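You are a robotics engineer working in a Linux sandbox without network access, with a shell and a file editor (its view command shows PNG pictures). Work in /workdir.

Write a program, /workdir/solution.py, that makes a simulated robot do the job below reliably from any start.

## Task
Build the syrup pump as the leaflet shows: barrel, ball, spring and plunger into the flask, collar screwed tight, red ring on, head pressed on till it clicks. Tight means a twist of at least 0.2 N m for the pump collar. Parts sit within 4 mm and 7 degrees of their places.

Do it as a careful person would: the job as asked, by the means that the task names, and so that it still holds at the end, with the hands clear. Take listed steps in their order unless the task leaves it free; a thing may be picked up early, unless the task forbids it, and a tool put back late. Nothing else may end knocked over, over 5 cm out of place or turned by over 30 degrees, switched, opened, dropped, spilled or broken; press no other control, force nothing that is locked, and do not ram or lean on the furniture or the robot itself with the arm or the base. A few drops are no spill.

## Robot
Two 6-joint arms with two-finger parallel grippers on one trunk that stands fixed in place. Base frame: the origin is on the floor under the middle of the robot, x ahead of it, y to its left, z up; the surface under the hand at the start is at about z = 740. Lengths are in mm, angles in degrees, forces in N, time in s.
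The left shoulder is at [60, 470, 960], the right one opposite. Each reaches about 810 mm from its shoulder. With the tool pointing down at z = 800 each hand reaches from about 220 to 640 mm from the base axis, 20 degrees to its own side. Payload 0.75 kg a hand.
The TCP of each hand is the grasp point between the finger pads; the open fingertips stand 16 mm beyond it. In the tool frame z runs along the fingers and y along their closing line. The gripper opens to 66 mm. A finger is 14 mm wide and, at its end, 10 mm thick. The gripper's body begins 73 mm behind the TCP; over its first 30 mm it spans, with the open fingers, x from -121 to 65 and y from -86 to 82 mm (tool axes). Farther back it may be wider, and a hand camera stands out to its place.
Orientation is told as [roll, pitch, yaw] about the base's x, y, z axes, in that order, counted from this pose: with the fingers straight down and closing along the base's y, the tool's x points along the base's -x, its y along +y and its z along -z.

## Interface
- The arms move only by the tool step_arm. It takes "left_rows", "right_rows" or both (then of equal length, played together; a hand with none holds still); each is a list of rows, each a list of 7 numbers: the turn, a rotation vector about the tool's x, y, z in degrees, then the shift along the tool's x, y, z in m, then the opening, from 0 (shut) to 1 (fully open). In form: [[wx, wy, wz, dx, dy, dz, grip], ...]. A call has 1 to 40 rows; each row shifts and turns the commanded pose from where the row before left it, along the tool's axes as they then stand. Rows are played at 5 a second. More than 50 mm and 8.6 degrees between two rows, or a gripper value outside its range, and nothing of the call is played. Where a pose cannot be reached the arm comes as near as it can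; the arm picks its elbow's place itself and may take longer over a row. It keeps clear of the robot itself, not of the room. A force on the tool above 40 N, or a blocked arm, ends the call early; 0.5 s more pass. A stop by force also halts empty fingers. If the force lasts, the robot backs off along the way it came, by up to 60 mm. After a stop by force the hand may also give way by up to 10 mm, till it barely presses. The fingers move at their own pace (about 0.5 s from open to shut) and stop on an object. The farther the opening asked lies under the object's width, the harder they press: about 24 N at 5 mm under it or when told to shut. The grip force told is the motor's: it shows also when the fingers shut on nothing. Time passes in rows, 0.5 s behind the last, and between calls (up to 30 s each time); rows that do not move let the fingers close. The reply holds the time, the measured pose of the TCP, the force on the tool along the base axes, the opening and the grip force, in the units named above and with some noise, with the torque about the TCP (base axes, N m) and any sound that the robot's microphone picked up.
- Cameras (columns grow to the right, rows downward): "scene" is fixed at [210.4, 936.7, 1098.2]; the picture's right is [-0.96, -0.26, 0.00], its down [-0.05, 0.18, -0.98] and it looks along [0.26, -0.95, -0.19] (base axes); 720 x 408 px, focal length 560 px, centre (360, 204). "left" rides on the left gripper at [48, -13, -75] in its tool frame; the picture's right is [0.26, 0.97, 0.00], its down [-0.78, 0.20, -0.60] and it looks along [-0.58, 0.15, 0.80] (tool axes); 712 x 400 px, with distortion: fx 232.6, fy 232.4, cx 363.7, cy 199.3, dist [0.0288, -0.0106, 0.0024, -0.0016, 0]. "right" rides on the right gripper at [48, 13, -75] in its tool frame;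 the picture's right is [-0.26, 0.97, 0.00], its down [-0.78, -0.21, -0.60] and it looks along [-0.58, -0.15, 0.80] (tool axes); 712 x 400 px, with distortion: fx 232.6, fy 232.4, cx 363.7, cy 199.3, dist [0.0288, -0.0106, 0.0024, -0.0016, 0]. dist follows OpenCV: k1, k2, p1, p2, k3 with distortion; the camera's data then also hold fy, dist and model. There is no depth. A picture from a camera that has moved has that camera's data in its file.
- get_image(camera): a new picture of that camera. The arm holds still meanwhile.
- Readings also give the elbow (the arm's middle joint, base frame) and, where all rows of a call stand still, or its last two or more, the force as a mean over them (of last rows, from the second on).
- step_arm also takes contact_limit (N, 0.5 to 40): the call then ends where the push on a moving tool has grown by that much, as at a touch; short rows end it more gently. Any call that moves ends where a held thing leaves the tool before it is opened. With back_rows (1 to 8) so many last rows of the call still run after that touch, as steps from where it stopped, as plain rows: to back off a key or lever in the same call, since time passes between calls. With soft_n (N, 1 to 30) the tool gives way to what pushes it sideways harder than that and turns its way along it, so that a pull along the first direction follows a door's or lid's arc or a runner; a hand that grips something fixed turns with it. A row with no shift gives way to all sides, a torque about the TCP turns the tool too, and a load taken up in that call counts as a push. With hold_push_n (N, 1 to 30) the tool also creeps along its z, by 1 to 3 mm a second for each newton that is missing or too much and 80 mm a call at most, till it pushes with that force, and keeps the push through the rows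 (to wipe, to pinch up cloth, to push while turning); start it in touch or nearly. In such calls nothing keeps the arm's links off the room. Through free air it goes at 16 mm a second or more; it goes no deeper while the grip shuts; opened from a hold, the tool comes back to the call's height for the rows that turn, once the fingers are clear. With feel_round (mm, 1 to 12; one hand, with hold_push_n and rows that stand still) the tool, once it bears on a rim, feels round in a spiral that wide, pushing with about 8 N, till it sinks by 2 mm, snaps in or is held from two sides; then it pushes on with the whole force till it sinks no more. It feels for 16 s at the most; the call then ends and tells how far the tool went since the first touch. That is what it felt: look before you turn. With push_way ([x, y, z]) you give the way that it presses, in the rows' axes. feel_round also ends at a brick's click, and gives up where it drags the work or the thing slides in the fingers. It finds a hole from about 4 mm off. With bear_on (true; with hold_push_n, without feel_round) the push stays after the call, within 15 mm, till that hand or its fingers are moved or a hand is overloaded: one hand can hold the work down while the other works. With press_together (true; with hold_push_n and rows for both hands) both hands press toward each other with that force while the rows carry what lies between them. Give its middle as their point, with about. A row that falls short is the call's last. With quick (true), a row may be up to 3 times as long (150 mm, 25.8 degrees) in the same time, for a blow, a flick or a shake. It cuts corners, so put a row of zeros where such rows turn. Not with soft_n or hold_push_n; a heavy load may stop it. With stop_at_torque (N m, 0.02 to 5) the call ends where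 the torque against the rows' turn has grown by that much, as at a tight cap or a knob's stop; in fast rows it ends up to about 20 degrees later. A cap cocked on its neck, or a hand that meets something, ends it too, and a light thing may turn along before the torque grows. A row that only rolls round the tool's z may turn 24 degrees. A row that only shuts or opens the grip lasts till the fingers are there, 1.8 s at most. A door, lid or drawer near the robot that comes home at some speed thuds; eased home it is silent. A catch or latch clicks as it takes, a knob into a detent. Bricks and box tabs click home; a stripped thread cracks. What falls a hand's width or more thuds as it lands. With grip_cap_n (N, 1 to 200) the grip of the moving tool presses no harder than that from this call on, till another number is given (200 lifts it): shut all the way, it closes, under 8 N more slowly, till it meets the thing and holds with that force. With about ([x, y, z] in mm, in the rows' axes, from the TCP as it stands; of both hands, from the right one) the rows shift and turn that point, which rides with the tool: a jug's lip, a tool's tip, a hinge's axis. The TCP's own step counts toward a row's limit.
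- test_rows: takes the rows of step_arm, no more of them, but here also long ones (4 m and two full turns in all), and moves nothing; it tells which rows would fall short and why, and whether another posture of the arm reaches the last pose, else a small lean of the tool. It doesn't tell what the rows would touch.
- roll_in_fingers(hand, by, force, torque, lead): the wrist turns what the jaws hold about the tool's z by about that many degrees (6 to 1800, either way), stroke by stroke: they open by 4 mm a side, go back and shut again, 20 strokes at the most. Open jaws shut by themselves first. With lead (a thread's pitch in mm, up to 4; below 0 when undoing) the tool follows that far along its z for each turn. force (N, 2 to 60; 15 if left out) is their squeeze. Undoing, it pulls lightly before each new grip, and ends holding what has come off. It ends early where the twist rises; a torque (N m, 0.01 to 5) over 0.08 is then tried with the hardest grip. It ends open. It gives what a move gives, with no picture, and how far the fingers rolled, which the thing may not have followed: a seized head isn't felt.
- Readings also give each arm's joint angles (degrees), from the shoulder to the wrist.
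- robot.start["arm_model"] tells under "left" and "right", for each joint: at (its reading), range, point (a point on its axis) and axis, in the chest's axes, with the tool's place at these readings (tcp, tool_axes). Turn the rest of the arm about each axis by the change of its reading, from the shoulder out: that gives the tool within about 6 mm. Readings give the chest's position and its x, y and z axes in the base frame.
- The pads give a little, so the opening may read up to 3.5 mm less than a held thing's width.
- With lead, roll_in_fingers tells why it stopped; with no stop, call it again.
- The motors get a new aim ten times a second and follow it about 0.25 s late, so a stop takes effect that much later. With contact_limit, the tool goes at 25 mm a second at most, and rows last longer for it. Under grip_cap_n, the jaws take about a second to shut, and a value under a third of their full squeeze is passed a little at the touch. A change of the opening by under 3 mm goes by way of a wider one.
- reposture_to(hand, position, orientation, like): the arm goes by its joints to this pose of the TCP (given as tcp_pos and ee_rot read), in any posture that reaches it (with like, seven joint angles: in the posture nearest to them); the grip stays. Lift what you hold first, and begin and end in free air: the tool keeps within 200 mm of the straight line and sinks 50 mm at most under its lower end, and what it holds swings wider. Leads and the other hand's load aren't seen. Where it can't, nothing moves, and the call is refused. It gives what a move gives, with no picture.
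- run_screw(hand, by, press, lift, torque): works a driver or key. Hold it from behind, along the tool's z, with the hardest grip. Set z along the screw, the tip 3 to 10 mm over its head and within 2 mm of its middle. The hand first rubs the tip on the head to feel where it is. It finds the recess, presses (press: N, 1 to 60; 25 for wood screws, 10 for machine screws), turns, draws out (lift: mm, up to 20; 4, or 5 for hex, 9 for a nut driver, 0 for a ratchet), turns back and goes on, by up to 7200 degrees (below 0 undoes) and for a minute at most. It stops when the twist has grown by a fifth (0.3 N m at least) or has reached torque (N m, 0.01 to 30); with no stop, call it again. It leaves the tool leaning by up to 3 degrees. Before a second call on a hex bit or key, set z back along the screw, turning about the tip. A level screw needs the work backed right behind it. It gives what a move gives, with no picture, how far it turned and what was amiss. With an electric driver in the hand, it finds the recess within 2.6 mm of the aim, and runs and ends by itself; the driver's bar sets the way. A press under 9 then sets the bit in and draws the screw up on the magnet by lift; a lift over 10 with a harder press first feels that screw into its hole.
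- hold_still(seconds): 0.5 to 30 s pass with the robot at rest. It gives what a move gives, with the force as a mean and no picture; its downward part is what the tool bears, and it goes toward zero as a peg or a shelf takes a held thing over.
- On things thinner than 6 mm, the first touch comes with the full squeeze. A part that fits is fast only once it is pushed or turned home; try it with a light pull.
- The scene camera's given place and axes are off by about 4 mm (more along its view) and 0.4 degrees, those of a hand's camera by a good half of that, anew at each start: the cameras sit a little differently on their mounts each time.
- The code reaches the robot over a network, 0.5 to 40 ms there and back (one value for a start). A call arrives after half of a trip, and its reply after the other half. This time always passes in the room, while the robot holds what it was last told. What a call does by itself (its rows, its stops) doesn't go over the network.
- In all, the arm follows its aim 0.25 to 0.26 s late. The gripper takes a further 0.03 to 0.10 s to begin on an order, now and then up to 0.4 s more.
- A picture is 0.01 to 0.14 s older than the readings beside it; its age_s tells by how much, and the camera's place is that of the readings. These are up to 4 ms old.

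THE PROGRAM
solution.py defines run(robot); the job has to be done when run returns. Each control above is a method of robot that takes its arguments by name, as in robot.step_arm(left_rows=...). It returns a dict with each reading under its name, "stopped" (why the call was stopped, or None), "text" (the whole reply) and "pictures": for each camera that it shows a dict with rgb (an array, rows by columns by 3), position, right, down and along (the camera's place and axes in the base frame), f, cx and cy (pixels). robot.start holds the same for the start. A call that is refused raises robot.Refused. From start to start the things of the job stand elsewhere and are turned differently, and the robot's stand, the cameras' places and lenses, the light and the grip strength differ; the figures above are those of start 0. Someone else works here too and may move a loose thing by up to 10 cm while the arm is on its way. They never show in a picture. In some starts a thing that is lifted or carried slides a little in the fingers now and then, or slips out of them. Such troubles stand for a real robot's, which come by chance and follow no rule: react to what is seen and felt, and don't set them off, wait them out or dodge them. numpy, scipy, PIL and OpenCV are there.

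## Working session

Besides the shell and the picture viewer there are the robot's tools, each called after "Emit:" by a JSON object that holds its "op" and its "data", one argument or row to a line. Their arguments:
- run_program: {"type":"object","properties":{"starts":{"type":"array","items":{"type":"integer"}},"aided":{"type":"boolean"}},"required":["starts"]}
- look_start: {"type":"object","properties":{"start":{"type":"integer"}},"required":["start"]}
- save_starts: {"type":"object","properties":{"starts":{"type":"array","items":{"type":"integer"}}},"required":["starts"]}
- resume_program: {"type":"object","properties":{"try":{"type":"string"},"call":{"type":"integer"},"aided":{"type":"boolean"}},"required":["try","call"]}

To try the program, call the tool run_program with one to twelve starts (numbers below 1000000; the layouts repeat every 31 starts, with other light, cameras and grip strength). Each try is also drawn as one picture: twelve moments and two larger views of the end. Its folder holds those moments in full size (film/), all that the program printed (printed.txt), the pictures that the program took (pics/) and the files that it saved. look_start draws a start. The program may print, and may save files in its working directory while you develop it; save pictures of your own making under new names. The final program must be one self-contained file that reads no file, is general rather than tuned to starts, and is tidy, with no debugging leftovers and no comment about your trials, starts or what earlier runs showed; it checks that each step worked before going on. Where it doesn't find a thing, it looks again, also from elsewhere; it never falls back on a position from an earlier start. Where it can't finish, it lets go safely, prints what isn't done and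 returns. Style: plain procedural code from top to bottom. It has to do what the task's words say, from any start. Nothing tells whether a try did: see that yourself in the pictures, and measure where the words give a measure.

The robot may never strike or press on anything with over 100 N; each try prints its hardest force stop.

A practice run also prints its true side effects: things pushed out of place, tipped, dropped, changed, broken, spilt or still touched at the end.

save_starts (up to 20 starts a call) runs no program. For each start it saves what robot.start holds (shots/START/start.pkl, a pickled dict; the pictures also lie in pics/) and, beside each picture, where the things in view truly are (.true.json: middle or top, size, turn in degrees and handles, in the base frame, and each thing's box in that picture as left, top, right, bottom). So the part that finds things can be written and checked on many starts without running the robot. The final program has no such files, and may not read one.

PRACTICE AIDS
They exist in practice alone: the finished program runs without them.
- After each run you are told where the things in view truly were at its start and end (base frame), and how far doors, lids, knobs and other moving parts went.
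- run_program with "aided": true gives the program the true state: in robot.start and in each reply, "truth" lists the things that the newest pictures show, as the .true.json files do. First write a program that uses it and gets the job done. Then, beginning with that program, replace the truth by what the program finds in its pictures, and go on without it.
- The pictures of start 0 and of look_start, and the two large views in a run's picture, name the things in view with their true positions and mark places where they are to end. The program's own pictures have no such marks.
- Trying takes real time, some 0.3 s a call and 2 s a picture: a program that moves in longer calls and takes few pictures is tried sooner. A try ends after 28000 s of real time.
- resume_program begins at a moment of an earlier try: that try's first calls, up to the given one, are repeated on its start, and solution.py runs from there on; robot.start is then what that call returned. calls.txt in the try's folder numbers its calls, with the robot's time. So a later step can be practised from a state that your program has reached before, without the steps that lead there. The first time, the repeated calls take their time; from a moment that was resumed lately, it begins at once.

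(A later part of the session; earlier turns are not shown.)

```bash
cd /workdir; ls; wc -l src/*.py; cat build.sh; cat py; cat dev_wrap.py; cat src/10_core.py
```

```text
__pycache__
build.sh
dev_wrap.py
devlib.py
exp
mont.py
pics
py
runs
sheet.py
shots
solution.py
src
start0
tmp
   358 src/10_core.py
    69 src/15_shapes.py
   166 src/20_camera.py
   117 src/30_calibrate.py
   167 src/40_outline.py
   109 src/50_room.py
   164 src/55_travel.py
   217 src/60_grasp.py
   220 src/65_find.py
   250 src/66_search.py
   106 src/70_handle.py
   283 src/80_build.py
  2226 total
#!/bin/bash
# build.sh [extra files...] : development build
cat src/*.py "$@" dev_wrap.py > solution.py
python3 -m py_compile solution.py
#!/bin/bash
rm -f /workdir/tmp/a.png
cd /workdir; OMP_NUM_THREADS=1 OPENBLAS_NUM_THREADS=1 PYTHONPATH=$PYTHONPATH:/workdir exec python3 "$@"

# ---- development only
import pickle as _pickle, traceback as _tb, time as _time
class _Rec:
    def __init__(s,r): s.r=r; s.start=r.start; s.Refused=r.Refused; s.log=[]; s.n=0; s._put('start',{},r.start)
    def _put(s,name,kw,rep):
        d={k:v for k,v in rep.items() if k!='pictures'}; d['pictures']={c:{k:v for k,v in p.items() if k!='rgb'} for c,p in (rep.get('pictures') or {}).items()}
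        s.log.append(dict(n=s.n,name=name,kw=kw,rep=d,cal={h:{k:np.copy(v) for k,v in STATE[h].items() if k in('offsets','flex','mount','command','q','width')} for h in HANDS if h in STATE}))
    def __getattr__(s,name):
        def f(**kw):
            s.n+=1; rep=getattr(s.r,name)(**kw); s._put(name,kw,rep); return rep
        return f
NOTES=[]
def truth(name):
    for e in STATE['robot'].log[::-1]:
        for t in e['rep'].get('truth') or []:
            if name==t['name'].split()[-1]: return t
_run=run
def run(robot):
    np.set_printoptions(precision=2,suppress=True,linewidth=200)
    r=_Rec(robot); t=_time.time()
    try: _run(r)
    except Exception: print(_tb.format_exc())
    finally:
        _pickle.dump(dict(log=r.log,notes=NOTES),open('log.pkl','wb'))
"""Builds the syrup pump: barrel, ball, spring, plunger, collar, ring and head go onto the flask.

Lengths are in mm, angles in degrees. A pose is a pair (place, axes) in the base frame.
"""
import cv2
import numpy as np
from scipy import ndimage
from scipy.spatial.transform import Rotation

HANDS = ("left", "right")
SIDE = {"left": 1, "right": -1}
OTHER = {"left": "right", "right": "left"}
UP = np.array([0.0, 0.0, 1.0])
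TABLE_Z, BOARD_Z = 740.0, 748.0
FULL_OPEN = 66.0

STATE = {}


class Trouble(Exception):
    """A step did not work out; it can be tried again."""


class Hopeless(Exception):
    """The job can't be finished."""


# ---------------------------------------------------------------- geometry

def unit(v):
    v = np.asarray(v, float)
    return v / (np.linalg.norm(v, axis=-1, keepdims=True) + 1e-12)


def turn(vector):
    return Rotation.from_rotvec(vector, degrees=True).as_matrix()


def turn_of(axes):
    return Rotation.from_matrix(axes).as_rotvec(degrees=True)


def about_y(angle):
    c, s = np.cos(np.radians(angle)), np.sin(np.radians(angle))
    return np.array([[c, 0, s], [0, 1, 0], [-s, 0, c]])


def about_z(angle):
    c, s = np.cos(np.radians(angle)), np.sin(np.radians(angle))
    return np.array([[c, -s, 0], [s, c, 0], [0, 0, 1]])


def heading(angle):
    return about_z(angle)[:, 0]


def bearing(v):
    return np.degrees(np.arctan2(v[1], v[0]))


def wrap(angle):
    return (angle + 180) % 360 - 180


def angle_between(a, b):
    return np.degrees(np.arccos(np.clip(unit(a) @ unit(b), -1, 1)))


def frame_on(axis):
    """Axes whose z is the given direction."""
    z = unit(axis)
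    x = unit(np.cross([0, 1, 0] if abs(z[1]) < 0.9 else [1, 0, 0], z))
    return np.column_stack([x, np.cross(z, x), z])


def circle(count):
    angles = np.linspace(0, 2 * np.pi, count, endpoint=False)
    return np.column_stack([np.cos(angles), np.sin(angles), 0 * angles])


def chain(outer, inner):
    return outer[0] + outer[1] @ inner[0], outer[1] @ inner[1]


def relative(outer, pose):
    return (pose[0] - outer[0]) @ outer[1], outer[1].T @ pose[1]


def carry(pose, points):
    return pose[0] + np.asarray(points, float) @ pose[1].T


def moved(pose, shift):
    return pose[0] + shift, pose[1]


def best_of(entries, count=1):
    """The entries with the highest first values."""
    return sorted(entries, key=lambda entry: -entry[0])[:count]


def cheapest_first(entries):
    return sorted(entries, key=lambda entry: entry[0])


def solve(misfit, x, spread, scale, rounds=4, noise=0.5):
    """Robust least squares. The unknowns are expected at zero, give or take their spread.

    Returns the unknowns, the misfits left and the unknowns' covariance.
    """
    x, spread = np.array(x, float), np.array(spread, float)
    for _ in range(rounds):
        errors = misfit(x)
        slopes = np.array([(misfit(x + 1e-3 * step) - errors) * 1e3 for step in np.eye(len(x))])
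        step = np.zeros(len(x))
        for _ in range(4):
            weighted = slopes / (1 + ((errors + step @ slopes) / scale) ** 2) / noise ** 2
            normal = weighted @ slopes.T + np.diag(spread ** -2)
            step = -np.linalg.solve(normal, weighted @ errors + x / spread ** 2)
        x = x + step
    return x, misfit(x), np.linalg.inv(normal)


# ---------------------------------------------------------------- the arms' kinematics

UPPER_ARM = np.array([59.55, 0.0, 300.0])
FOREARM, WRIST_TO_TCP = 300.0, 199.8
TOOL_DOWN = np.diag([-1.0, 1.0, -1.0])
JOINT_LOW = np.array([-60, -60, 20, -160, 14, -168])
JOINT_HIGH = np.array([130, 69.5, 160, 160, 120, 168])
JOINT_GIVE = np.array([0.6, 0.25, 0.25, 1, 1, 2])  # degrees for each N m


def shoulder(hand):
    return np.array([60.0, 470.0 * SIDE[hand], 960.0])


def links(hand, q):
    """The elbow, the wrist, the tool's axes and the six joint axes."""
    s = SIDE[hand]
    waist = about_z(-s * q[0])
    fore = waist @ about_y(q[1] + q[2])
    rolled = fore @ about_z(-s * q[3])
    tool = rolled @ about_y(q[4]) @ about_z(-s * q[5])
    elbow = shoulder(hand) + waist @ about_y(q[1]) @ UPPER_ARM
    axes = np.array([-s * UP, waist[:, 1], waist[:, 1], -s * fore[:, 2], rolled[:, 1], -s * tool[:, 2]])
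    return elbow, elbow + FOREARM * fore[:, 2], tool, axes


def forward(hand, q):
    _, wrist, tool, _ = links(hand, q)
    return wrist + WRIST_TO_TCP * tool[:, 2], tool


def inverse(hand, place, axes):
    """The joint angles for a pose; out of reach, those of the stretched arm."""
    s = SIDE[hand]
    wrist = place - WRIST_TO_TCP * axes[:, 2] - shoulder(hand)
    upper = np.linalg.norm(UPPER_ARM)
    crook = np.arctan2(UPPER_ARM[0], UPPER_ARM[2])
    bend = np.arccos(np.clip((wrist @ wrist - upper ** 2 - FOREARM ** 2) / (2 * upper * FOREARM), -1, 1))
    lean = np.arctan2(np.hypot(*wrist[:2]), wrist[2])
    lean -= np.arctan2(FOREARM * np.sin(bend), upper + FOREARM * np.cos(bend))
    q = np.degrees([-s * np.arctan2(wrist[1], wrist[0]), lean - crook, bend + crook])
    m = (about_z(-s * q[0]) @ about_y(q[1] + q[2])).T @ axes
    return np.r_[q, np.degrees([-s * np.arctan2(m[1, 2], m[0, 2]), np.arccos(np.clip(m[2, 2], -1, 1)),
                                -s * np.arctan2(m[2, 1], -m[2, 0])])]


def weight_torque(hand, q):
    """The torque of the arm's own weight on each joint, N m."""
    elbow, wrist, tool, axes = links(hand, q)
    base = shoulder(hand)
    points = np.array([base, base, elbow, wrist, wrist, wrist])
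    centres = np.array([(base + elbow) / 2, 0.45 * elbow + 0.55 * wrist, wrist + tool @ [-10, 0, 90]])
    carried = np.array([[0.8, 0.7, 0.9]] * 2 + [[0, 0.7, 0.9]] + [[0, 0, 0.9]] * 3)
    moment = carried @ centres - carried.sum(1)[:, None] * points
    return 0.00981 * (moment[:, 0] * axes[:, 1] - moment[:, 1] * axes[:, 0])


def joint_error(hand, q):
    """What the joints truly stand beyond their readings."""
    arm = STATE[hand]
    return arm["offsets"] + arm["flex"] * (weight_torque(hand, q) - [0, 7, 3.8, 0, 0, 0])


def true_pose(hand, q):
    return forward(hand, q + joint_error(hand, q))


def joints_for(hand, place, axes):
    """The readings at which the tool truly has this pose."""
    q = inverse(hand, place, axes)
    return q - joint_error(hand, q)


def joint_margin(q):
    return min((q - JOINT_LOW).min(), (JOINT_HIGH - q).min())


def sag_and_drag(hand, q):
    """How far each joint hangs beyond its command, and how far friction makes it trail."""
    load = weight_torque(hand, q)
    sag = [0, 0.35, 0, 0, -0.15, 0] + load * [0, 0.1, 0.17, 0.4, 0.3, 0]
    return sag, np.array([0.27, 0.13 * abs(load[1]), 0.45, 0.25, 0.2, 0.4])


# ---------------------------------------------------------------- moving

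def take_reply(reply):
    STATE["reply"] = reply
    for hand in HANDS:
        axes = Rotation.from_euler("xyz", reply[hand + "_ee_rot"], degrees=True).as_matrix() @ TOOL_DOWN
        STATE[hand]["q"] = inverse(hand, np.array(reply[hand + "_tcp_pos"], float), axes)
        STATE[hand]["width"] = reply[hand + "_grip_width"]
    return reply


def begin(robot):
    STATE.clear()
    STATE.update({"robot": robot, "things": {}, "built": [], "unchecked": [], "ruled_out": [], "last place": {},
                  "board": np.zeros(3), "leaflet": None})
    for hand in HANDS:
        STATE[hand] = {"offsets": np.zeros(6), "flex": np.zeros(6), "mount": np.zeros(6), "grip": FULL_OPEN,
                       "holds": None, "lost": False, "first picture": robot.start["pictures"][hand]}
    take_reply(robot.start)
    for hand in HANDS:
        STATE[hand]["command"] = STATE[hand]["q"].copy()


def tool_pose(hand):
    return true_pose(hand, STATE[hand]["q"])


def play(hand, commands):
    """Sends joint commands, one a row. Returns why the arm was stopped, if it was."""
    arm = STATE[hand]
    rows = []
    place, axes = forward(hand, arm["command"])
    for q in commands:
        goal, goal_axes = forward(hand, q)
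        spin = turn_of(axes.T @ goal_axes)
        count = int(max(np.linalg.norm(goal - place) / 48, np.linalg.norm(spin) / 8.4)) + 1
        for k in range(count):
            shift = (axes @ turn(spin * k / count)).T @ (goal - place) / count / 1000
            rows.append([float(v) for v in (*(spin / count), *shift, arm["grip"] / FULL_OPEN)])
        place, axes = goal, goal_axes
    arm["command"] = np.array(commands[-1])
    for k in range(0, len(rows), 40):
        reply = take_reply(STATE["robot"].step_arm(**{hand + "_rows": rows[k:k + 40]}))
        if reply["stopped"] or "out of reach" in reply["text"]:
            lose_command(hand)
            return reply["stopped"] or "out of reach"
    return None


def lose_command(hand):
    """After a move that the robot steered itself, the command is only known roughly."""
    arm = STATE[hand]
    arm["command"] = arm["q"] - sag_and_drag(hand, arm["q"])[0]
    arm["lost"] = True


def renew_command(hand):
    """In free air, gives the arm an absolute command at the place where it stands."""
    arm = STATE[hand]
    command = arm["q"] - sag_and_drag(hand, arm["q"])[0]
    place, axes = forward(hand, command)
    angles = Rotation.from_matrix(axes @ TOOL_DOWN).as_euler("xyz", degrees=True)
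    try:
        take_reply(STATE["robot"].reposture_to(hand=hand, position=place.tolist(), orientation=angles.tolist(),
                                               like=np.insert(command, 2, 0).tolist()))
    except STATE["robot"].Refused:
        return
    arm["command"], arm["lost"] = command, False


def follow(hand, path):
    """Leads the joints along a list of readings, making up for sag and friction."""
    commands, last, way = [], STATE[hand]["q"].copy(), np.zeros(6)
    for q in path:
        shifted = abs(q - last) > 0.08
        way[shifted] = np.sign(q - last)[shifted]
        last[shifted] = q[shifted]
        sag, drag = sag_and_drag(hand, q)
        commands.append(q - sag + way * drag)
    return play(hand, commands)


def joint_path(hand, start, goal, step=35.0):
    """Readings along a move by the joints, gentle at its ends."""
    rough = [forward(hand, start + (goal - start) * t) for t in np.linspace(0, 1, 7)]
    length = sum(max(np.linalg.norm(b[0] - a[0]) / step, np.linalg.norm(turn_of(a[1].T @ b[1])) / 7)
                 for a, b in zip(rough, rough[1:]))
    shares = np.cumsum([0.5] + [1.0] * int(length) + [0.5, 0.2])
    return [start + (goal - start) * t for t in shares / shares[-1]]


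def straight_path(hand, start, goal, step=10.0):
    """Readings along a straight move between two true poses."""
    spin = turn_of(start[1].T @ goal[1])
    count = int(max(np.linalg.norm(goal[0] - start[0]) / step, np.linalg.norm(spin) / 5)) + 1
    return [joints_for(hand, start[0] + (goal[0] - start[0]) * t, start[1] @ turn(spin * t))
            for t in np.arange(1, count + 1) / count]


def move_straight(hand, pose, step):
    stopped = follow(hand, straight_path(hand, tool_pose(hand), pose, step))
    if stopped:
        raise Trouble(f"the {hand} arm was stopped: {stopped}")


def joint_levers(hand, q, point):
    """How a point that rides with the tool moves for a degree at each joint."""
    here = carry(true_pose(hand, q), point)
    return np.column_stack([(carry(true_pose(hand, q + 0.01 * e), point) - here) * 100 for e in np.eye(6)])


def settle(hand, pose, point=(0, 0, 10), level=0.8, height=1.5, tries=8):
    """Works a point of the tool to where this pose has it, against friction. Returns what is left to go."""
    arm = STATE[hand]
    goal, aim = joints_for(hand, *pose), carry(pose, point)
    extra = np.zeros(6)
    for _ in range(tries):
        miss = aim - carry(tool_pose(hand), point)
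        if np.hypot(*miss[:2]) < level and abs(miss[2]) < height or np.linalg.norm(miss) > 12:
            break
        step = np.where(abs(goal - arm["q"]) > [0.35, 0.6, 0.7, 1.2, 1.2, 1.0], goal - arm["q"], 0)
        levers = joint_levers(hand, arm["q"], point)
        weights = np.array([1, 1, 1 if abs(miss[2]) > height else 0.1])
        freedom = np.array([0.15, 0.5 if abs(miss[2]) > height else 0.02, 0.15, 1, 1, 0.01])
        scaled = weights[:, None] * levers * freedom
        step += freedom * np.linalg.solve(scaled.T @ scaled + 0.1 * np.eye(6), scaled.T @ (weights * (miss - levers @ step)))
        way = np.sign(step) * (abs(step) * np.linalg.norm(levers, axis=0) > 0.25) + np.sign(step) * (abs(step) > 0.9)
        way = np.sign(way)
        extra = np.where(way * extra > 0, extra, 0)
        sag, drag = sag_and_drag(hand, arm["q"])
        wanted = arm["q"] + step
        if play(hand, [np.where(way != 0, wanted - sag + [0.8, 0.8, 0.8, 0.5, 0.5, 0.8] * way * drag + extra, arm["command"])]):
            break
        extra = np.clip(extra + 0.7 * (wanted - arm["q"]) * (way != 0), -0.6, 0.6)
    return aim - carry(tool_pose(hand), point)


def bearing_down(hand, q, force):
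    """The command that makes the tool press down with about this force while it stands at these readings."""
    sag, drag = sag_and_drag(hand, q)
    torque = -force * np.degrees(joint_levers(hand, q, (0, 0, 10))[2]) / 1000
    return q - sag + JOINT_GIVE * torque + drag * np.sign(torque) * [0, 1, 1, 0, 0, 0] * min(force / 4, 1)


def set_grip(hand, width):
    arm = STATE[hand]
    arm["grip"] = float(np.clip(width, 0, FULL_OPEN))
    play(hand, [arm["command"]] * 2)
    if arm["grip"] > 0 and abs(arm["width"] - arm["grip"]) > 2:
        play(hand, [arm["command"]] * 2)
    return arm["width"]
```

```bash
cd /workdir; cat src/15_shapes.py src/20_camera.py
```

```text
# ---------------------------------------------------------------- the parts' shapes

def turned(*corners):
    """A solid turned about z, from the corners (radius, height) of its section, counter-clockwise."""
    return np.array(corners, float), (np.zeros(3), np.eye(3))


def rod(start, end, radius):
    along = np.subtract(end, start)
    length = np.linalg.norm(along)
    return turned((0, 0), (radius, 0), (radius, length), (0, length))[0], (np.array(start, float), frame_on(along))


SHAPES = {
    "flask": [turned((0, 0), (47.5, 0), (47.5, 98), (45.1, 108), (37.5, 119), (16.7, 132), (16.7, 150), (12.5, 150),
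                     (12.5, 100), (0, 100))],
    "barrel": [turned((0, 0), (4, 0), (4, 60), (11.75, 68), (11.75, 135), (16, 135), (16, 138), (10.4, 138),
                      (9, 136.5), (9, 72), (0, 72))],
    "ball": [turned(*[(6 * np.sin(a), 6 - 6 * np.cos(a)) for a in np.linspace(0, np.pi, 13)])],
    "spring": [turned((6.3, 0), (7.6, 0), (7.6, 30), (6.3, 30))],
    "plunger": [turned((0, 0), (8.5, 0), (8.5, 10.5), (5, 10.5), (5, 73), (4, 74), (0, 74))],
    "collar": [turned((18, 0), (21.5, 0), (21.5, 20), (5.65, 20), (5.65, 17), (18, 17))],
    "ring": [turned((5.7, 0), (11, 0), (11, 13), (5.7, 13))],
    "head": [turned((5.3, 0), (11, 0), (11, 17), (16, 17), (16, 27), (14, 29), (0, 29), (0, 12), (5.3, 12)),
             rod((14, 0, 21.5), (47, 0, 20.8), 3.75), rod((46, 0, 21.3), (52.5, 0, 10.3), 3.7)],
}
HEIGHT = {name: solids[0][0][:, 1].max() for name, solids in SHAPES.items()}


def solids_of(name, pose):
    return [(profile, chain(pose, local)) for profile, local in SHAPES[name]]


def middle_of(name, pose):
    return carry(pose, (0, 0, HEIGHT[name] / 2))


def inside_profile(profile, r, z):
    a, b = profile, np.roll(profile, -1, 0)
    a, b = a[a[:, 1] != b[:, 1]], b[a[:, 1] != b[:, 1]]
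    share = (z[..., None] - a[:, 1]) / (b[:, 1] - a[:, 1])
    return ((share >= 0) & (share < 1) & (r[..., None] < a[:, 0] + share * (b[:, 0] - a[:, 0]))).sum(-1) % 2 == 1


def distance_to(solid, points):
    """How far each point is from the solid; below zero inside it."""
    profile, (place, axes) = solid
    local = (points - place) @ axes
    spots = np.column_stack([np.hypot(local[:, 0], local[:, 1]), local[:, 2]])
    steps = np.roll(profile, -1, 0) - profile
    offsets = spots[:, None] - profile
    shares = np.clip((offsets * steps).sum(2) / (steps * steps).sum(1), 0, 1)
    distance = np.linalg.norm(offsets - shares[..., None] * steps, axis=2).min(1)
    return np.where(inside_profile(profile, *spots.T), -distance, distance)


def surface_points(solids, spacing):
    points = []
    for profile, pose in solids:
        for a, b in zip(profile, np.roll(profile, -1, 0)):
            for r, z in np.linspace(a, b, int(np.linalg.norm(b - a) / spacing) + 1, endpoint=False):
                points.append(carry(pose, r * circle(4 * int(np.ceil(1.6 * r / spacing)) or 1) + z * UP))
    return np.vstack(points)


SURFACE = {name: surface_points(solids, 1.5) for name, solids in SHAPES.items()}


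# ---------------------------------------------------------------- the hand cameras

LEFT_CAMERA_PLACE = np.array([47.8, -12.7, -74.85])
LEFT_CAMERA_AXES = Rotation.from_matrix(np.array([[0.2558, 0.9667, 0.0], [-0.776, 0.2054, -0.5965],
                                                  [-0.5766, 0.1526, 0.8026]]).T).as_matrix()


def camera_in_tool(hand):
    mirror = np.array([1, SIDE[hand], 1])
    axes = mirror[:, None] * LEFT_CAMERA_AXES * [SIDE[hand], 1, 1]
    mount = STATE[hand]["mount"]
    return LEFT_CAMERA_PLACE * mirror + mount[:3], turn(mount[3:]) @ axes


def camera_pose(hand, q):
    place, axes = true_pose(hand, q)
    offset, twist = camera_in_tool(hand)
    return place + axes @ offset, axes @ twist


def project(view, points, pose=None):
    place, axes = view["pose"] if pose is None else pose
    lens = view["lens"]
    seen = (np.asarray(points, float) - place) @ axes
    depth = np.maximum(seen[..., 2], 0.01)
    x, y = seen[..., 0] / depth, seen[..., 1] / depth
    k1, k2, p1, p2 = lens["dist"][:4]
    r2 = np.minimum(x * x + y * y, 4.2)
    gain = 1 + k1 * r2 + k2 * r2 * r2
    near = r2 < 4.2
    return np.stack([lens["f"] * (x * gain + near * (2 * p1 * x * y + p2 * (r2 + 2 * x * x))) + lens["cx"],
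                     lens["fy"] * (y * gain + near * (p1 * (r2 + 2 * y * y) + 2 * p2 * x * y)) + lens["cy"]], -1)


def rays(view, pixels):
    """Directions of pixels in the camera's own axes."""
    lens = view["lens"]
    pixels = np.asarray(pixels, float)
    a, b = (pixels[..., 0] - lens["cx"]) / lens["f"], (pixels[..., 1] - lens["cy"]) / lens["fy"]
    k1, k2, p1, p2 = lens["dist"][:4]
    x, y = a, b
    for _ in range(8):
        r2 = np.minimum(x * x + y * y, 4.2)
        gain = 1 + k1 * r2 + k2 * r2 * r2
        x, y = (a - 2 * p1 * x * y - p2 * (r2 + 2 * x * x)) / gain, (b - p1 * (r2 + 2 * y * y) - 2 * p2 * x * y) / gain
    return np.stack([x, y, np.ones_like(x)], -1)


def on_plane(pose, directions, height):
    d = directions @ pose[1].T
    return pose[0] + d * ((height - pose[0][2]) / np.minimum(d[..., 2], -1e-3))[..., None]


def sample(image, pixels):
    """The picture's values at these pixels; zero outside it."""
    flat = np.clip(np.asarray(pixels, np.float32).reshape(-1, 2), -9999, 9999)
    padded = np.zeros(((len(flat) // 1024 + 1) * 1024, 2), np.float32)
    padded[:len(flat)] = flat
    values = cv2.remap(image, padded.reshape(-1, 1024, 2), None, cv2.INTER_LINEAR, borderMode=cv2.BORDER_CONSTANT)
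    return values.reshape((-1,) + image.shape[2:])[:len(flat)].reshape(np.shape(pixels)[:-1] + image.shape[2:])


def blur(image, sigma):
    return cv2.GaussianBlur(image.astype(np.float32), (0, 0), sigma)


def make_view(hand, picture):
    arm = STATE[hand]
    return {"hand": hand, "rgb": np.asarray(picture["rgb"], np.float32), "q": arm["q"].copy(), "width": arm["width"],
            "lens": {key: picture[key] for key in ("f", "fy", "cx", "cy", "dist")}, "pose": camera_pose(hand, arm["q"]),
            "load": solids_of(arm["holds"], arm["in_hand"]) if arm["holds"] else []}


def blank_view(hand):
    """What the hand's camera could see as the fingers stand, in the tool's axes and with no picture."""
    view = make_view(hand, STATE[hand]["first picture"])
    free_of_fingers(view)
    return dict(view, pose=camera_in_tool(hand))


def look(hand):
    return make_view(hand, STATE["robot"].get_image(camera=hand)["pictures"][hand])


# One finger in the tool's axes, y counted from its pad: the corners of the tip, and the far ends of the
# two long edges that the camera sees. FINGER_PIECES are convex pieces that together cover the finger.
FINGER_EDGES = np.array([[8.77, 0.33, 17.34], [-1.13, -0.08, 16.29], [20.04, 26.13, -39.86], [-28.84, 7.68, -60.23]])
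FINGER_PIECES = [np.vstack([FINGER_EDGES, [19, 8, -60]]),
                 np.array([[17.2 + 10.5 * np.cos(a), y, -49 + 10.5 * np.sin(a)]
                           for a in np.radians(np.arange(-90, 91, 30)) for y in (6.5, 27.5)]),
                 np.array([[x, y, z] for x, z in ((19.7, -48), (19.7, -75), (-29, -60), (-29, -72)) for y in (7, 27.5)])]


def on_finger(points, width, side):
    return (points + [0, width / 2, 0]) * [1, side, 1]


def fill_hull(mask, pixels, value):
    corners = cv2.convexHull(np.clip(pixels * 16, -60000, 60000).astype(np.int32))
    cv2.fillConvexPoly(mask, corners, value, shift=4)


def blot_out(mask, view, points, pose):
    """Sets the mask to zero where a camera at this pose sees the hull of the points."""
    points = points[(points - pose[0]) @ pose[1][:, 2] > 15]
    if len(points) > 2:
        fill_hull(mask, project(view, points, pose), 0)


def blot_out_solids(mask, view, solids, pose):
    for profile, frame in solids:
        rings = carry(frame, profile[:, :1, None] * circle(16) + profile[:, 1:, None] * UP)
        for pair in zip(rings, np.roll(rings, -1, 0)):
            blot_out(mask, view, np.vstack(pair), pose)


def free_of_fingers(view):
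    """1 where the picture shows something other than the hand's own fingers and what they hold."""
    if "free" not in view:
        mask, pose = np.ones(view["rgb"].shape[:2], np.uint8), camera_in_tool(view["hand"])
        for side in (-1, 1):
            for piece in FINGER_PIECES:
                fill_hull(mask, project(view, on_finger(piece, view["width"], side), pose), 0)
        blot_out_solids(mask, view, view["load"], pose)
        view["free"] = cv2.erode(mask, np.ones((7, 7)), borderValue=1).astype(np.float32)
    return view["free"]


def whitened(view):
    """The picture divided by the colour of the table top."""
    if "white" not in view:
        rows, columns = view["rgb"].shape[:2]
        grid = np.stack(np.meshgrid(np.arange(4, columns, 8), np.arange(4, rows, 8)), -1).reshape(-1, 2)
        x, y, _ = on_plane(view["pose"], rays(view, grid), TABLE_Z).T
        free = sample(free_of_fingers(view), grid) > 0.5
        table = free & (x > 240) & (x < 740) & (y > -400) & (y < 480)
        colours = sample(view["rgb"], grid[table if table.sum() > 60 else free])
        light = colours.sum(1)
        low, high = np.percentile(light, [82, 96])
        view["white"] = view["rgb"] / np.median(colours[(light >= low) & (light <= high)], 0).astype(np.float32)
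    return view["white"]


def step_along(image, pixels, normals, reach, sign=1):
    """Looks along each normal for the steepest rise (sign -1: fall, 0: either). Returns offsets and heights."""
    spots = np.arange(-reach - 1.5, reach + 1.6, 0.5)
    values = sample(image, pixels[:, None] + normals[:, None] * spots[None, :, None])
    rise = values[:, 4:] - values[:, :-4]
    if rise.ndim == 3:
        rise = np.linalg.norm(rise, axis=2) / np.sqrt(3)
    else:
        sign = np.broadcast_to(sign, len(pixels))[:, None]
        rise = np.where(sign == 0, abs(rise), rise * sign)
    rows = np.arange(len(pixels))
    best = (rise[:, 1:-1] * (1 - 0.4 * (spots[3:-3] / reach) ** 2)).argmax(1) + 1
    before, peak, after = rise[rows, best - 1], rise[rows, best], rise[rows, best + 1]
    fine = np.clip(0.25 * (before - after) / np.minimum(before - 2 * peak + after, -1e-6), -0.5, 0.5)
    return spots[best + 2] + fine, np.where((peak >= before) & (peak >= after), peak, 0)


def normals_of(view, points, tangents, pose=None):
    pixels = project(view, points, pose)
    along = unit(project(view, points + 0.1 * tangents, pose) - pixels)
    return pixels, np.column_stack([-along[:, 1], along[:, 0]])
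```

```bash
cd /workdir; cat src/30_calibrate.py src/40_outline.py src/50_room.py
```

```text
# ---------------------------------------------------------------- calibration

BOARD_HALF = np.array([160.0, 135.0])
USUAL_FLEX = np.array([0, 0.01, 0.08, 0, 0.05, 0])


def finger_outline(width):
    points, tangents = [], []
    for side in (-1, 1):
        for a, b, shares in ((0, 2, np.linspace(0.08, 0.6, 10)), (1, 0, np.linspace(0.25, 0.75, 4)),
                             (3, 1, np.linspace(0.15, 0.95, 12))):
            edge = FINGER_EDGES[b] - FINGER_EDGES[a]
            points.append(on_finger(FINGER_EDGES[a] + shares[:, None] * edge, width, side))
            tangents.append(np.tile(-side * unit(edge) * [1, side, 1], (len(shares), 1)))
    return np.vstack(points), np.vstack(tangents)


def calibrate_mount(hand, views):
    """Finds how the camera sits on the hand from the outline of the open fingers."""
    arm = STATE[hand]
    greys = [blur(view["rgb"].mean(2), 0.6) for view in views]
    for reach in (16, 10, 6, 3, 2):
        marks = []
        for view, grey in zip(views, greys):
            points, tangents = finger_outline(view["width"])
            pixels, normals = normals_of(view, points, tangents, camera_in_tool(hand))
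            light = np.percentile(grey[:120], 75)
            offsets, heights = step_along(np.minimum(grey, 0.5 * light) if reach > 3 else grey, pixels, normals, reach)
            good = heights > 0.1 * light
            marks.append((view, points[good], (pixels + normals * offsets[:, None])[good], normals[good]))

        def misfit(mount):
            arm["mount"] = mount
            pose = camera_in_tool(hand)
            return np.concatenate([((project(view, points, pose) - seen) * normals).sum(1)
                                   for view, points, seen, normals in marks])

        arm["mount"] = solve(misfit, arm["mount"], [4, 4, 4, 0.35, 0.35, 0.35], max(0.4, reach / 6), 2)[0]


def board_colour(view):
    """True where the picture has the blue-grey of the parts board."""
    white = blur(whitened(view), 1.2) + 0.02
    tint = np.log(white[..., 2] / white[..., 0])
    return (tint > 0.065) & (tint < 0.3) & (white[..., 1] > 0.3) & (white[..., 1] < 0.95) & (free_of_fingers(view) > 0)


def board_rim(view):
    """Pixels at which the board meets the lighter table, with their outward normals."""
    mask = cv2.morphologyEx(board_colour(view).astype(np.uint8), cv2.MORPH_OPEN, np.ones((5, 5)))
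    contours = [c[:, 0].astype(float) for c in cv2.findContours(mask, cv2.RETR_EXTERNAL, cv2.CHAIN_APPROX_NONE)[0]
                if cv2.contourArea(c) > 800]
    if not contours:
        return np.zeros((0, 2)), np.zeros((0, 2))
    pixels = np.vstack([c[::5] for c in contours])
    along = unit(np.vstack([(np.roll(c, -7, 0) - np.roll(c, 7, 0))[::5] for c in contours]))
    normals = np.column_stack([-along[:, 1], along[:, 0]])
    red = blur(whitened(view)[..., 0], 0.7)
    offsets, heights = step_along(red, pixels, normals, 4)
    pixels = pixels + normals * offsets[:, None]
    good = (heights > 0.08) & (sample(red, pixels + 4 * normals) > 1.12 * sample(red, pixels - 4 * normals))
    for way in (-5, 5):
        good &= sample(free_of_fingers(view), pixels + way * normals) > 0.99
    return pixels[good], normals[good]


def rough_board(views):
    xs, ys = np.arange(180, 760, 4.0), np.arange(-460, 240, 4.0)
    grid = np.stack(np.meshgrid(xs, ys, [BOARD_Z], indexing="ij"), -1)[:, :, 0]
    votes = sum(2 * sample(board_colour(view).astype(np.float32), project(view, grid))
                - sample(free_of_fingers(view), project(view, grid)) for view in views)
    fit = ndimage.uniform_filter(np.clip(votes / 2, -1, 1), (BOARD_HALF / 2).astype(int), mode="constant", cval=-1)
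    i, j = np.unravel_index(fit.argmax(), fit.shape)
    return np.array([xs[i], ys[j], 0.0]) if fit.max() > 0.2 else None


def rim_misfit(pose, directions, nudged):
    """How far, in pixels, the seen rim lies off the nearest side of the board."""
    board = STATE["board"]
    axes = about_z(board[2])[:2, :2]
    eye = (pose[0][:2] - board[:2]) @ axes
    rows = np.arange(len(directions))
    spots = (on_plane(pose, directions, BOARD_Z)[:, :2] - board[:2]) @ axes
    outward = (on_plane(pose, nudged, BOARD_Z)[:, :2] - board[:2]) @ axes - spots
    axis = (abs(abs(spots) - BOARD_HALF)).argmin(1)
    side = np.sign(spots[rows, axis])
    facing = side * eye[axis] > BOARD_HALF[axis]
    deeper = (pose[0][2] - TABLE_Z) / (pose[0][2] - BOARD_Z)
    place = eye[axis] + (spots[rows, axis] - eye[axis]) * np.where(facing, deeper, 1)
    return (side * place - BOARD_HALF[axis]) / np.maximum(side * outward[rows, axis], 0.5)


def calibrate_joints(views):
    """Finds the joints' errors and the board's place that make all views of its rim agree. Returns whether they do."""
    for view in views:
        view["pose"] = camera_pose(view["hand"], view["q"])
    board = rough_board(views)
    if board is None:
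        return False
    rims = [(view, rays(view, pixels), rays(view, pixels + normals))
            for view in views for pixels, normals in [board_rim(view)] if len(pixels)]
    spread = np.r_[np.tile([1, 0.7, 0.7, 2.5, 1.5, 2.5, 0.05, 0.1, 0.1, 0.1, 0.5], 2), 100, 100, 10]

    def misfit(x):
        for hand, part in zip(HANDS, (x[:10], x[11:21])):
            STATE[hand]["offsets"], STATE[hand]["flex"] = part[:6], np.r_[0, part[6:], 0] + USUAL_FLEX
        STATE["board"] = board + x[22:]
        return np.concatenate([rim_misfit(camera_pose(view["hand"], view["q"]), seen, nudged)
                               + x[10 if view["hand"] == "left" else 21] for view, seen, nudged in rims])

    x = np.zeros(len(spread))
    for scale in (12, 4, 1.2, 0.5):
        x, errors, _ = solve(misfit, x, spread, scale, 3, max(scale, 1.5))
    for view in views:
        view["pose"] = camera_pose(view["hand"], view["q"])
    return np.median(abs(errors)) < 1.5


# ---------------------------------------------------------------- fitting outlines to pictures

def hidden_by(solid, points, eye):
    """Whether the solid stands between each point and the eye."""
    profile, (place, axes) = solid
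    points, eye = (points - place) @ axes, (eye - place) @ axes
    way = unit(eye - points)
    flat = (way[:, :2] ** 2).sum(1) + 1e-9
    middle = -(points[:, :2] * way[:, :2]).sum(1) / flat
    half = np.sqrt(np.maximum(middle ** 2 - ((points[:, :2] ** 2).sum(1) - profile[:, 0].max() ** 2) / flat, 0))
    ends = np.sort(([profile[:, 1].min(), profile[:, 1].max()] - points[:, 2:]) / (way[:, 2:] + 1e-9), 1)
    first = np.maximum(np.maximum(middle - half, ends[:, 0]), 0)
    last = np.minimum(np.minimum(middle + half, ends[:, 1]), np.linalg.norm(eye - points, axis=1))
    hidden = last > first
    if not hidden.any():
        return hidden
    steps = first[hidden, None] + (last - first)[hidden, None] * np.linspace(0.02, 0.98, 25)
    spots = points[hidden, None] + way[hidden, None] * steps[..., None]
    hidden[hidden] = inside_profile(profile, np.hypot(spots[..., 0], spots[..., 1]), spots[..., 2]).any(1)
    return hidden


def solid_edges(solid, eye, spacing):
    """Points, tangents and outward directions on those rims and contours of a solid that face the eye."""
    profile, pose = solid
    eye = (eye - pose[0]) @ pose[1]
    steps = np.roll(profile, -1, 0) - profile
    along = unit(steps)
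    normals = along[:, ::-1] * [1, -1]
    far = np.hypot(*eye[:2]) + 1e-6
    level = (normals * (profile - [0, eye[2]])).sum(1)
    rows = []
    for k, (r, z) in enumerate(profile):
        if r > 0.01:
            count = int(2 * np.pi * r / spacing) + 6
            angles = (np.arange(count) + 0.5) * 2 * np.pi / count
            before, after = (normals[j, 0] * far * np.cos(angles) > level[j] for j in (k - 1, k))
            convex = normals[k - 1] @ along[k] < 0
            sharp = along[k - 1] @ along[k] < 0.8
            lift = unit(normals[k - 1] + normals[k])
            rows += [(r, z, a, *lift, 0, 0, 1) for a in angles[((before ^ after) & convex) | (before & after & sharp)]]
        if abs(level[k]) < normals[k, 0] * far:
            count = int(np.linalg.norm(steps[k]) / spacing + 0.7)
            angle = np.arccos(level[k] / (normals[k, 0] * far))
            rows += [(*(profile[k] + (j + 0.5) / count * steps[k]), side * angle, *normals[k], *along[k], 0)
                     for j in range(count) for side in (-1, 1)]
    r, z, angle, lift_r, lift_z, along_r, along_z, round_about = np.array(rows).reshape(-1, 8).T[..., None]
    angle = angle + np.arctan2(eye[1], eye[0])
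    out = np.hstack([np.cos(angle), np.sin(angle), 0 * angle])
    return (carry(pose, r * out + z * UP), (along_r * out + along_z * UP + round_about * np.cross(UP, out)) @ pose[1].T,
            (lift_r * out + lift_z * UP) @ pose[1].T)


def edges_seen(view, solids, blockers=(), spacing=2.5, anywhere=False):
    """Points and tangents on the edges that this view shows of the solids; spacing is in pixels.

    With anywhere, edges outside the picture or behind the fingers are kept.
    """
    eye = view["pose"][0]
    step = spacing * max(np.linalg.norm(eye - solids[0][1][0]), 80) / view["lens"]["f"]
    points, tangents, lifts = (np.vstack(part) for part in zip(*[solid_edges(solid, eye, step) for solid in solids]))
    seen = (sample(free_of_fingers(view), project(view, points)) > 0.99) | anywhere
    for solid in [*solids, *blockers]:
        seen[seen] = ~hidden_by(solid, (points + 0.15 * lifts)[seen], eye)
    return points[seen], tangents[seen]


def edge_picture(view):
    """The picture on a scale on which steps in dark and in light places count alike."""
    if "edges" not in view:
        view["edges"] = blur(np.sqrt(whitened(view) + 0.02), 0.6)
    return view["edges"]


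def fit_pose(views, solids_at, spread, reaches=(5, 3, 2, 1.5), start=None, blockers=(), looseness=0.3):
    """Moves solids till their edges lie on those in the pictures.

    solids_at(x) gives the solids for unknowns x, which are expected at zero give or take their spread.
    Each camera may be off its place by about looseness. Returns x, the share of edges met and x's covariance.
    """
    size = len(spread)
    spread = np.r_[spread, [looseness] * 3 * len(views)]
    x = np.r_[np.zeros(size) if start is None else start, np.zeros(3 * len(views))]
    for reach in reaches:
        marks, wanted, solids = [], 0, solids_at(x[:size])
        for k, view in enumerate(views):
            pose = moved(view["pose"], x[size + 3 * k:][:3])
            points, tangents = edges_seen(view, solids, blockers)
            wanted += len(points)
            if len(points):
                pixels, normals = normals_of(view, points, tangents, pose)
                offsets, heights = step_along(edge_picture(view), pixels, normals, reach)
                owners = np.argmin([abs(distance_to(solid, points)) for solid in solids], 0)
                for j, (_, frame) in enumerate(solids):
                    good = (heights > 0.02) & (owners == j)
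                    marks.append((k, j, (points[good] - frame[0]) @ frame[1],
                                  (pixels + normals * offsets[:, None])[good], normals[good]))
        if wanted < 10:
            return x[:size], 0.0, np.diag(spread[:size] ** 2)

        def misfit(x):
            solids = solids_at(x[:size])
            return np.concatenate([((project(views[k], carry(solids[j][1], local) - x[size + 3 * k:][:3]) - seen)
                                    * normals).sum(1) for k, j, local, seen, normals in marks])

        x, errors, covariance = solve(misfit, x, spread, reach / 4, 1, max(reach / 2, 1))
    return x[:size], (abs(errors) < 0.7).sum() / wanted, covariance[:size, :size]


def nudged(pose, x, pivot):
    """The pose shifted by x[:3] and turned by x[3:6] about the point of its axis at the height pivot."""
    axes = turn(x[3:6]) @ pose[1]
    return pose[0] + x[:3] + pivot * (pose[1] - axes)[:, 2], axes


def slopes_of(picture):
    return cv2.Sobel(picture, -1, 1, 0, scale=1 / 8), cv2.Sobel(picture, -1, 0, 1, scale=1 / 8)


def edge_field(view, sigma):
    """At each pixel the direction of its edge (as a doubled angle, shorter if faint) and whether it can be seen."""
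    if sigma not in view:
        across, down = slopes_of(edge_picture(view))
        field = np.dstack([(across * across - down * down).mean(2), (2 * across * down).mean(2)])
        slope = np.sqrt(np.linalg.norm(field, axis=2, keepdims=True))
        free = free_of_fingers(view)[..., None]
        view[sigma] = blur(np.dstack([free * field / (slope * (slope + 0.015) + 1e-9), free]), sigma)
    return view[sigma]


def agreement(views, edges_of, shifts, sigma):
    """For each shift, how well the pictures bear out the edges that edges_of(view) gives: 0 not at all, 1 fully."""
    votes, count = np.zeros(len(shifts)), 20.0
    for view in views:
        points, tangents = edges_of(view)
        if len(points):
            x, y = normals_of(view, points, tangents)[1].T
            field = sample(edge_field(view, sigma), project(view, points + shifts[:, None]))
            votes, count = votes + field[..., 0] @ (x * x - y * y) + field[..., 1] @ (2 * x * y), count + field[..., 2].sum(1)
    return votes / count


def shifts_within(reach, step):
    """A grid of shifts; reach is how far it goes along each axis."""
    lines = [step * np.arange(-int(limit / step), int(limit / step) + 1) for limit in reach]
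    return np.stack(np.meshgrid(*lines, indexing="ij"), -1).reshape(-1, 3)


def coil_edges(pose, count):
    """Points and tangents that run round the spring as its coils do."""
    angles, heights = 2.4 * np.arange(count), np.linspace(1, 29, count)
    outward = np.column_stack([np.cos(angles), np.sin(angles), 0 * angles])
    return carry(pose, 7 * outward + np.outer(heights, UP)), np.cross(UP, outward) @ pose[1].T


def best_shift(views, solids, shifts, sigma, blockers=(), toll=0.0):
    """The agreement at the shift of the solids that the pictures bear out best, less a toll a mm, and that shift."""
    def edges_of(view):
        points, tangents = edges_seen(view, solids, blockers, 2 * sigma, True)
        if solids[0][0] is SHAPES["spring"][0][0]:
            return [np.vstack(pair) for pair in zip((points, tangents), coil_edges(solids[0][1], len(points)))]
        return points, tangents

    scores = agreement(views, edges_of, shifts, sigma) - toll * np.linalg.norm(shifts, axis=1)
    return scores.max(), shifts[scores.argmax()]


# ---------------------------------------------------------------- keeping clear of things

HOLDERS = ((105, 5, 13, 8), (105, -75, 8, 45), (20, 40, 4.5, 11), (-100, 5, 4.5, 11), (-100, -75, 6.5, 12))
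LEAFLET_HALF_WIDTH, LEAFLET_DEPTH, LEAFLET_HEIGHT = 210.0, 198.0, 267.0
LEAFLET_SLOPE = np.array([0.5, 0.0, 0.866])
STAND_FRONT, STAND_TOP = 190.0, 850.0


def box_points(low, high, spacing):
    lines = [np.linspace(a, b, int((b - a) / spacing) + 2) for a, b in zip(low, high)]
    grid = np.stack(np.meshgrid(*lines), -1).reshape(-1, 3)
    return grid[((grid == low) | (grid == high)).any(1)]


def finger_points():
    points = []
    for z in (17, 13, 8, 2, -5, -13, -22, -31, -40, -50, -62, -73):
        low = np.interp(z, [-60, 17], [-29, -1.5])
        high = np.interp(z, [-73, -58, -43, -38, 17], [20, 28, 28, 20, 9])
        inner, outer = np.interp(z, [-60, 17], [7, 0]), np.interp(z, [-40, 17], [27.5, 4])
        points += [(x, y, z) for x in np.linspace(low, high, 3 if z > 0 else 4) for y in (inner, outer)]
    return np.array(points)


FINGER_POINTS = finger_points()
BODY_POINTS = np.vstack([box_points((-29, -80, -106), (24, 80, -74), 18), box_points((-116, -30, -130), (-70, 30, -92), 20),
                         box_points((-28, -28, -215), (28, 28, -120), 28)])
CAMERA_POINTS = box_points((42, -23, -93), (63, -4, -73), 11)


def board_pose():
    return np.r_[STATE["board"][:2], BOARD_Z], about_z(STATE["board"][2])


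def past_board_edge(points):
    place, axes = board_pose()
    return (abs(((points - place) @ axes)[..., :2]) - BOARD_HALF).max(-1)


def floor_under(points):
    return np.where(past_board_edge(points) < 0, BOARD_Z, TABLE_Z)


def holders():
    return [rod(*carry(board_pose(), [(x, y, 0), (x, y, height)]), radius) for x, y, radius, height in HOLDERS]


def standing_solids(but=()):
    return holders() + [solid for name, pose in STATE["things"].items() if name not in but
                        for solid in solids_of(name, pose)]


def leaflet_distance(points):
    if STATE["leaflet"] is None:
        return np.full(len(points), 100.0)
    place, axes = STATE["leaflet"]
    x, y, z = ((points - place) @ axes).T
    front = z * LEAFLET_SLOPE[0] - x * LEAFLET_SLOPE[2]
    return np.max([front, abs(y) - LEAFLET_HALF_WIDTH, z - LEAFLET_HEIGHT, x - LEAFLET_DEPTH], 0)


def floor_distance(points):
    return np.minimum(points[:, 2] - TABLE_Z, np.maximum(points[:, 2] - BOARD_Z, past_board_edge(points)))


def gap_to(solids, points, radii=0.0, enough=30.0):
    """The least distance from balls round these points to the solids, as far as it is under enough."""
    radii = np.broadcast_to(radii, len(points))
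    for solid in solids:
        profile, (place, axes) = solid
        middle = profile[:, 1].max() / 2
        near = np.linalg.norm(points - place - middle * axes[:, 2], axis=1) - radii \
            < np.hypot(profile[:, 0].max(), middle) + enough
        if near.any():
            enough = min(enough, (distance_to(solid, points[near]) - radii[near]).min())
    return enough


def hand_points(hand, width):
    """Balls that cover the hand, the fingers' first, in the tool's axes, with their radii."""
    fingers = np.vstack([on_finger(FINGER_POINTS, width, side) for side in (-1, 1)])
    body = np.vstack([BODY_POINTS, CAMERA_POINTS * [1, SIDE[hand], 1]])
    return np.vstack([fingers, body]), np.repeat([0.0, 3.0], [len(fingers), len(body)])


def arm_points(hand, q, width):
    """Balls that cover the hand and the forearm, with their radii."""
    elbow, wrist, axes, _ = links(hand, q + joint_error(hand, q))
    points, radii = hand_points(hand, width)
    points = carry((wrist + WRIST_TO_TCP * axes[:, 2], axes), points)
    return np.vstack([points, np.linspace(wrist, elbow, 9)]), np.r_[radii, np.full(9, 40.0)]


def arm_gaps(hand, q, width, solids, load=None):
    """How far the arm, with the points of its load, is from the things, and how far from the table."""
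    points, radii = arm_points(hand, q, width)
    if load is not None:
        points, radii = np.vstack([points, carry(true_pose(hand, q), load)]), np.r_[radii, np.zeros(len(load))]
    stand = np.maximum(points[:, 0] - STAND_FRONT, points[:, 2] - STAND_TOP)
    room = (np.minimum(leaflet_distance(points) - 8, stand) - radii).min()
    return gap_to(solids, points, radii, min(room, 30.0)), (floor_distance(points) - radii).min()


def reachable(hand, pose, margin=0.0):
    """The readings for this pose, or None where the arm can't take it."""
    q = joints_for(hand, *pose)
    return q if joint_margin(q) > margin else None
```

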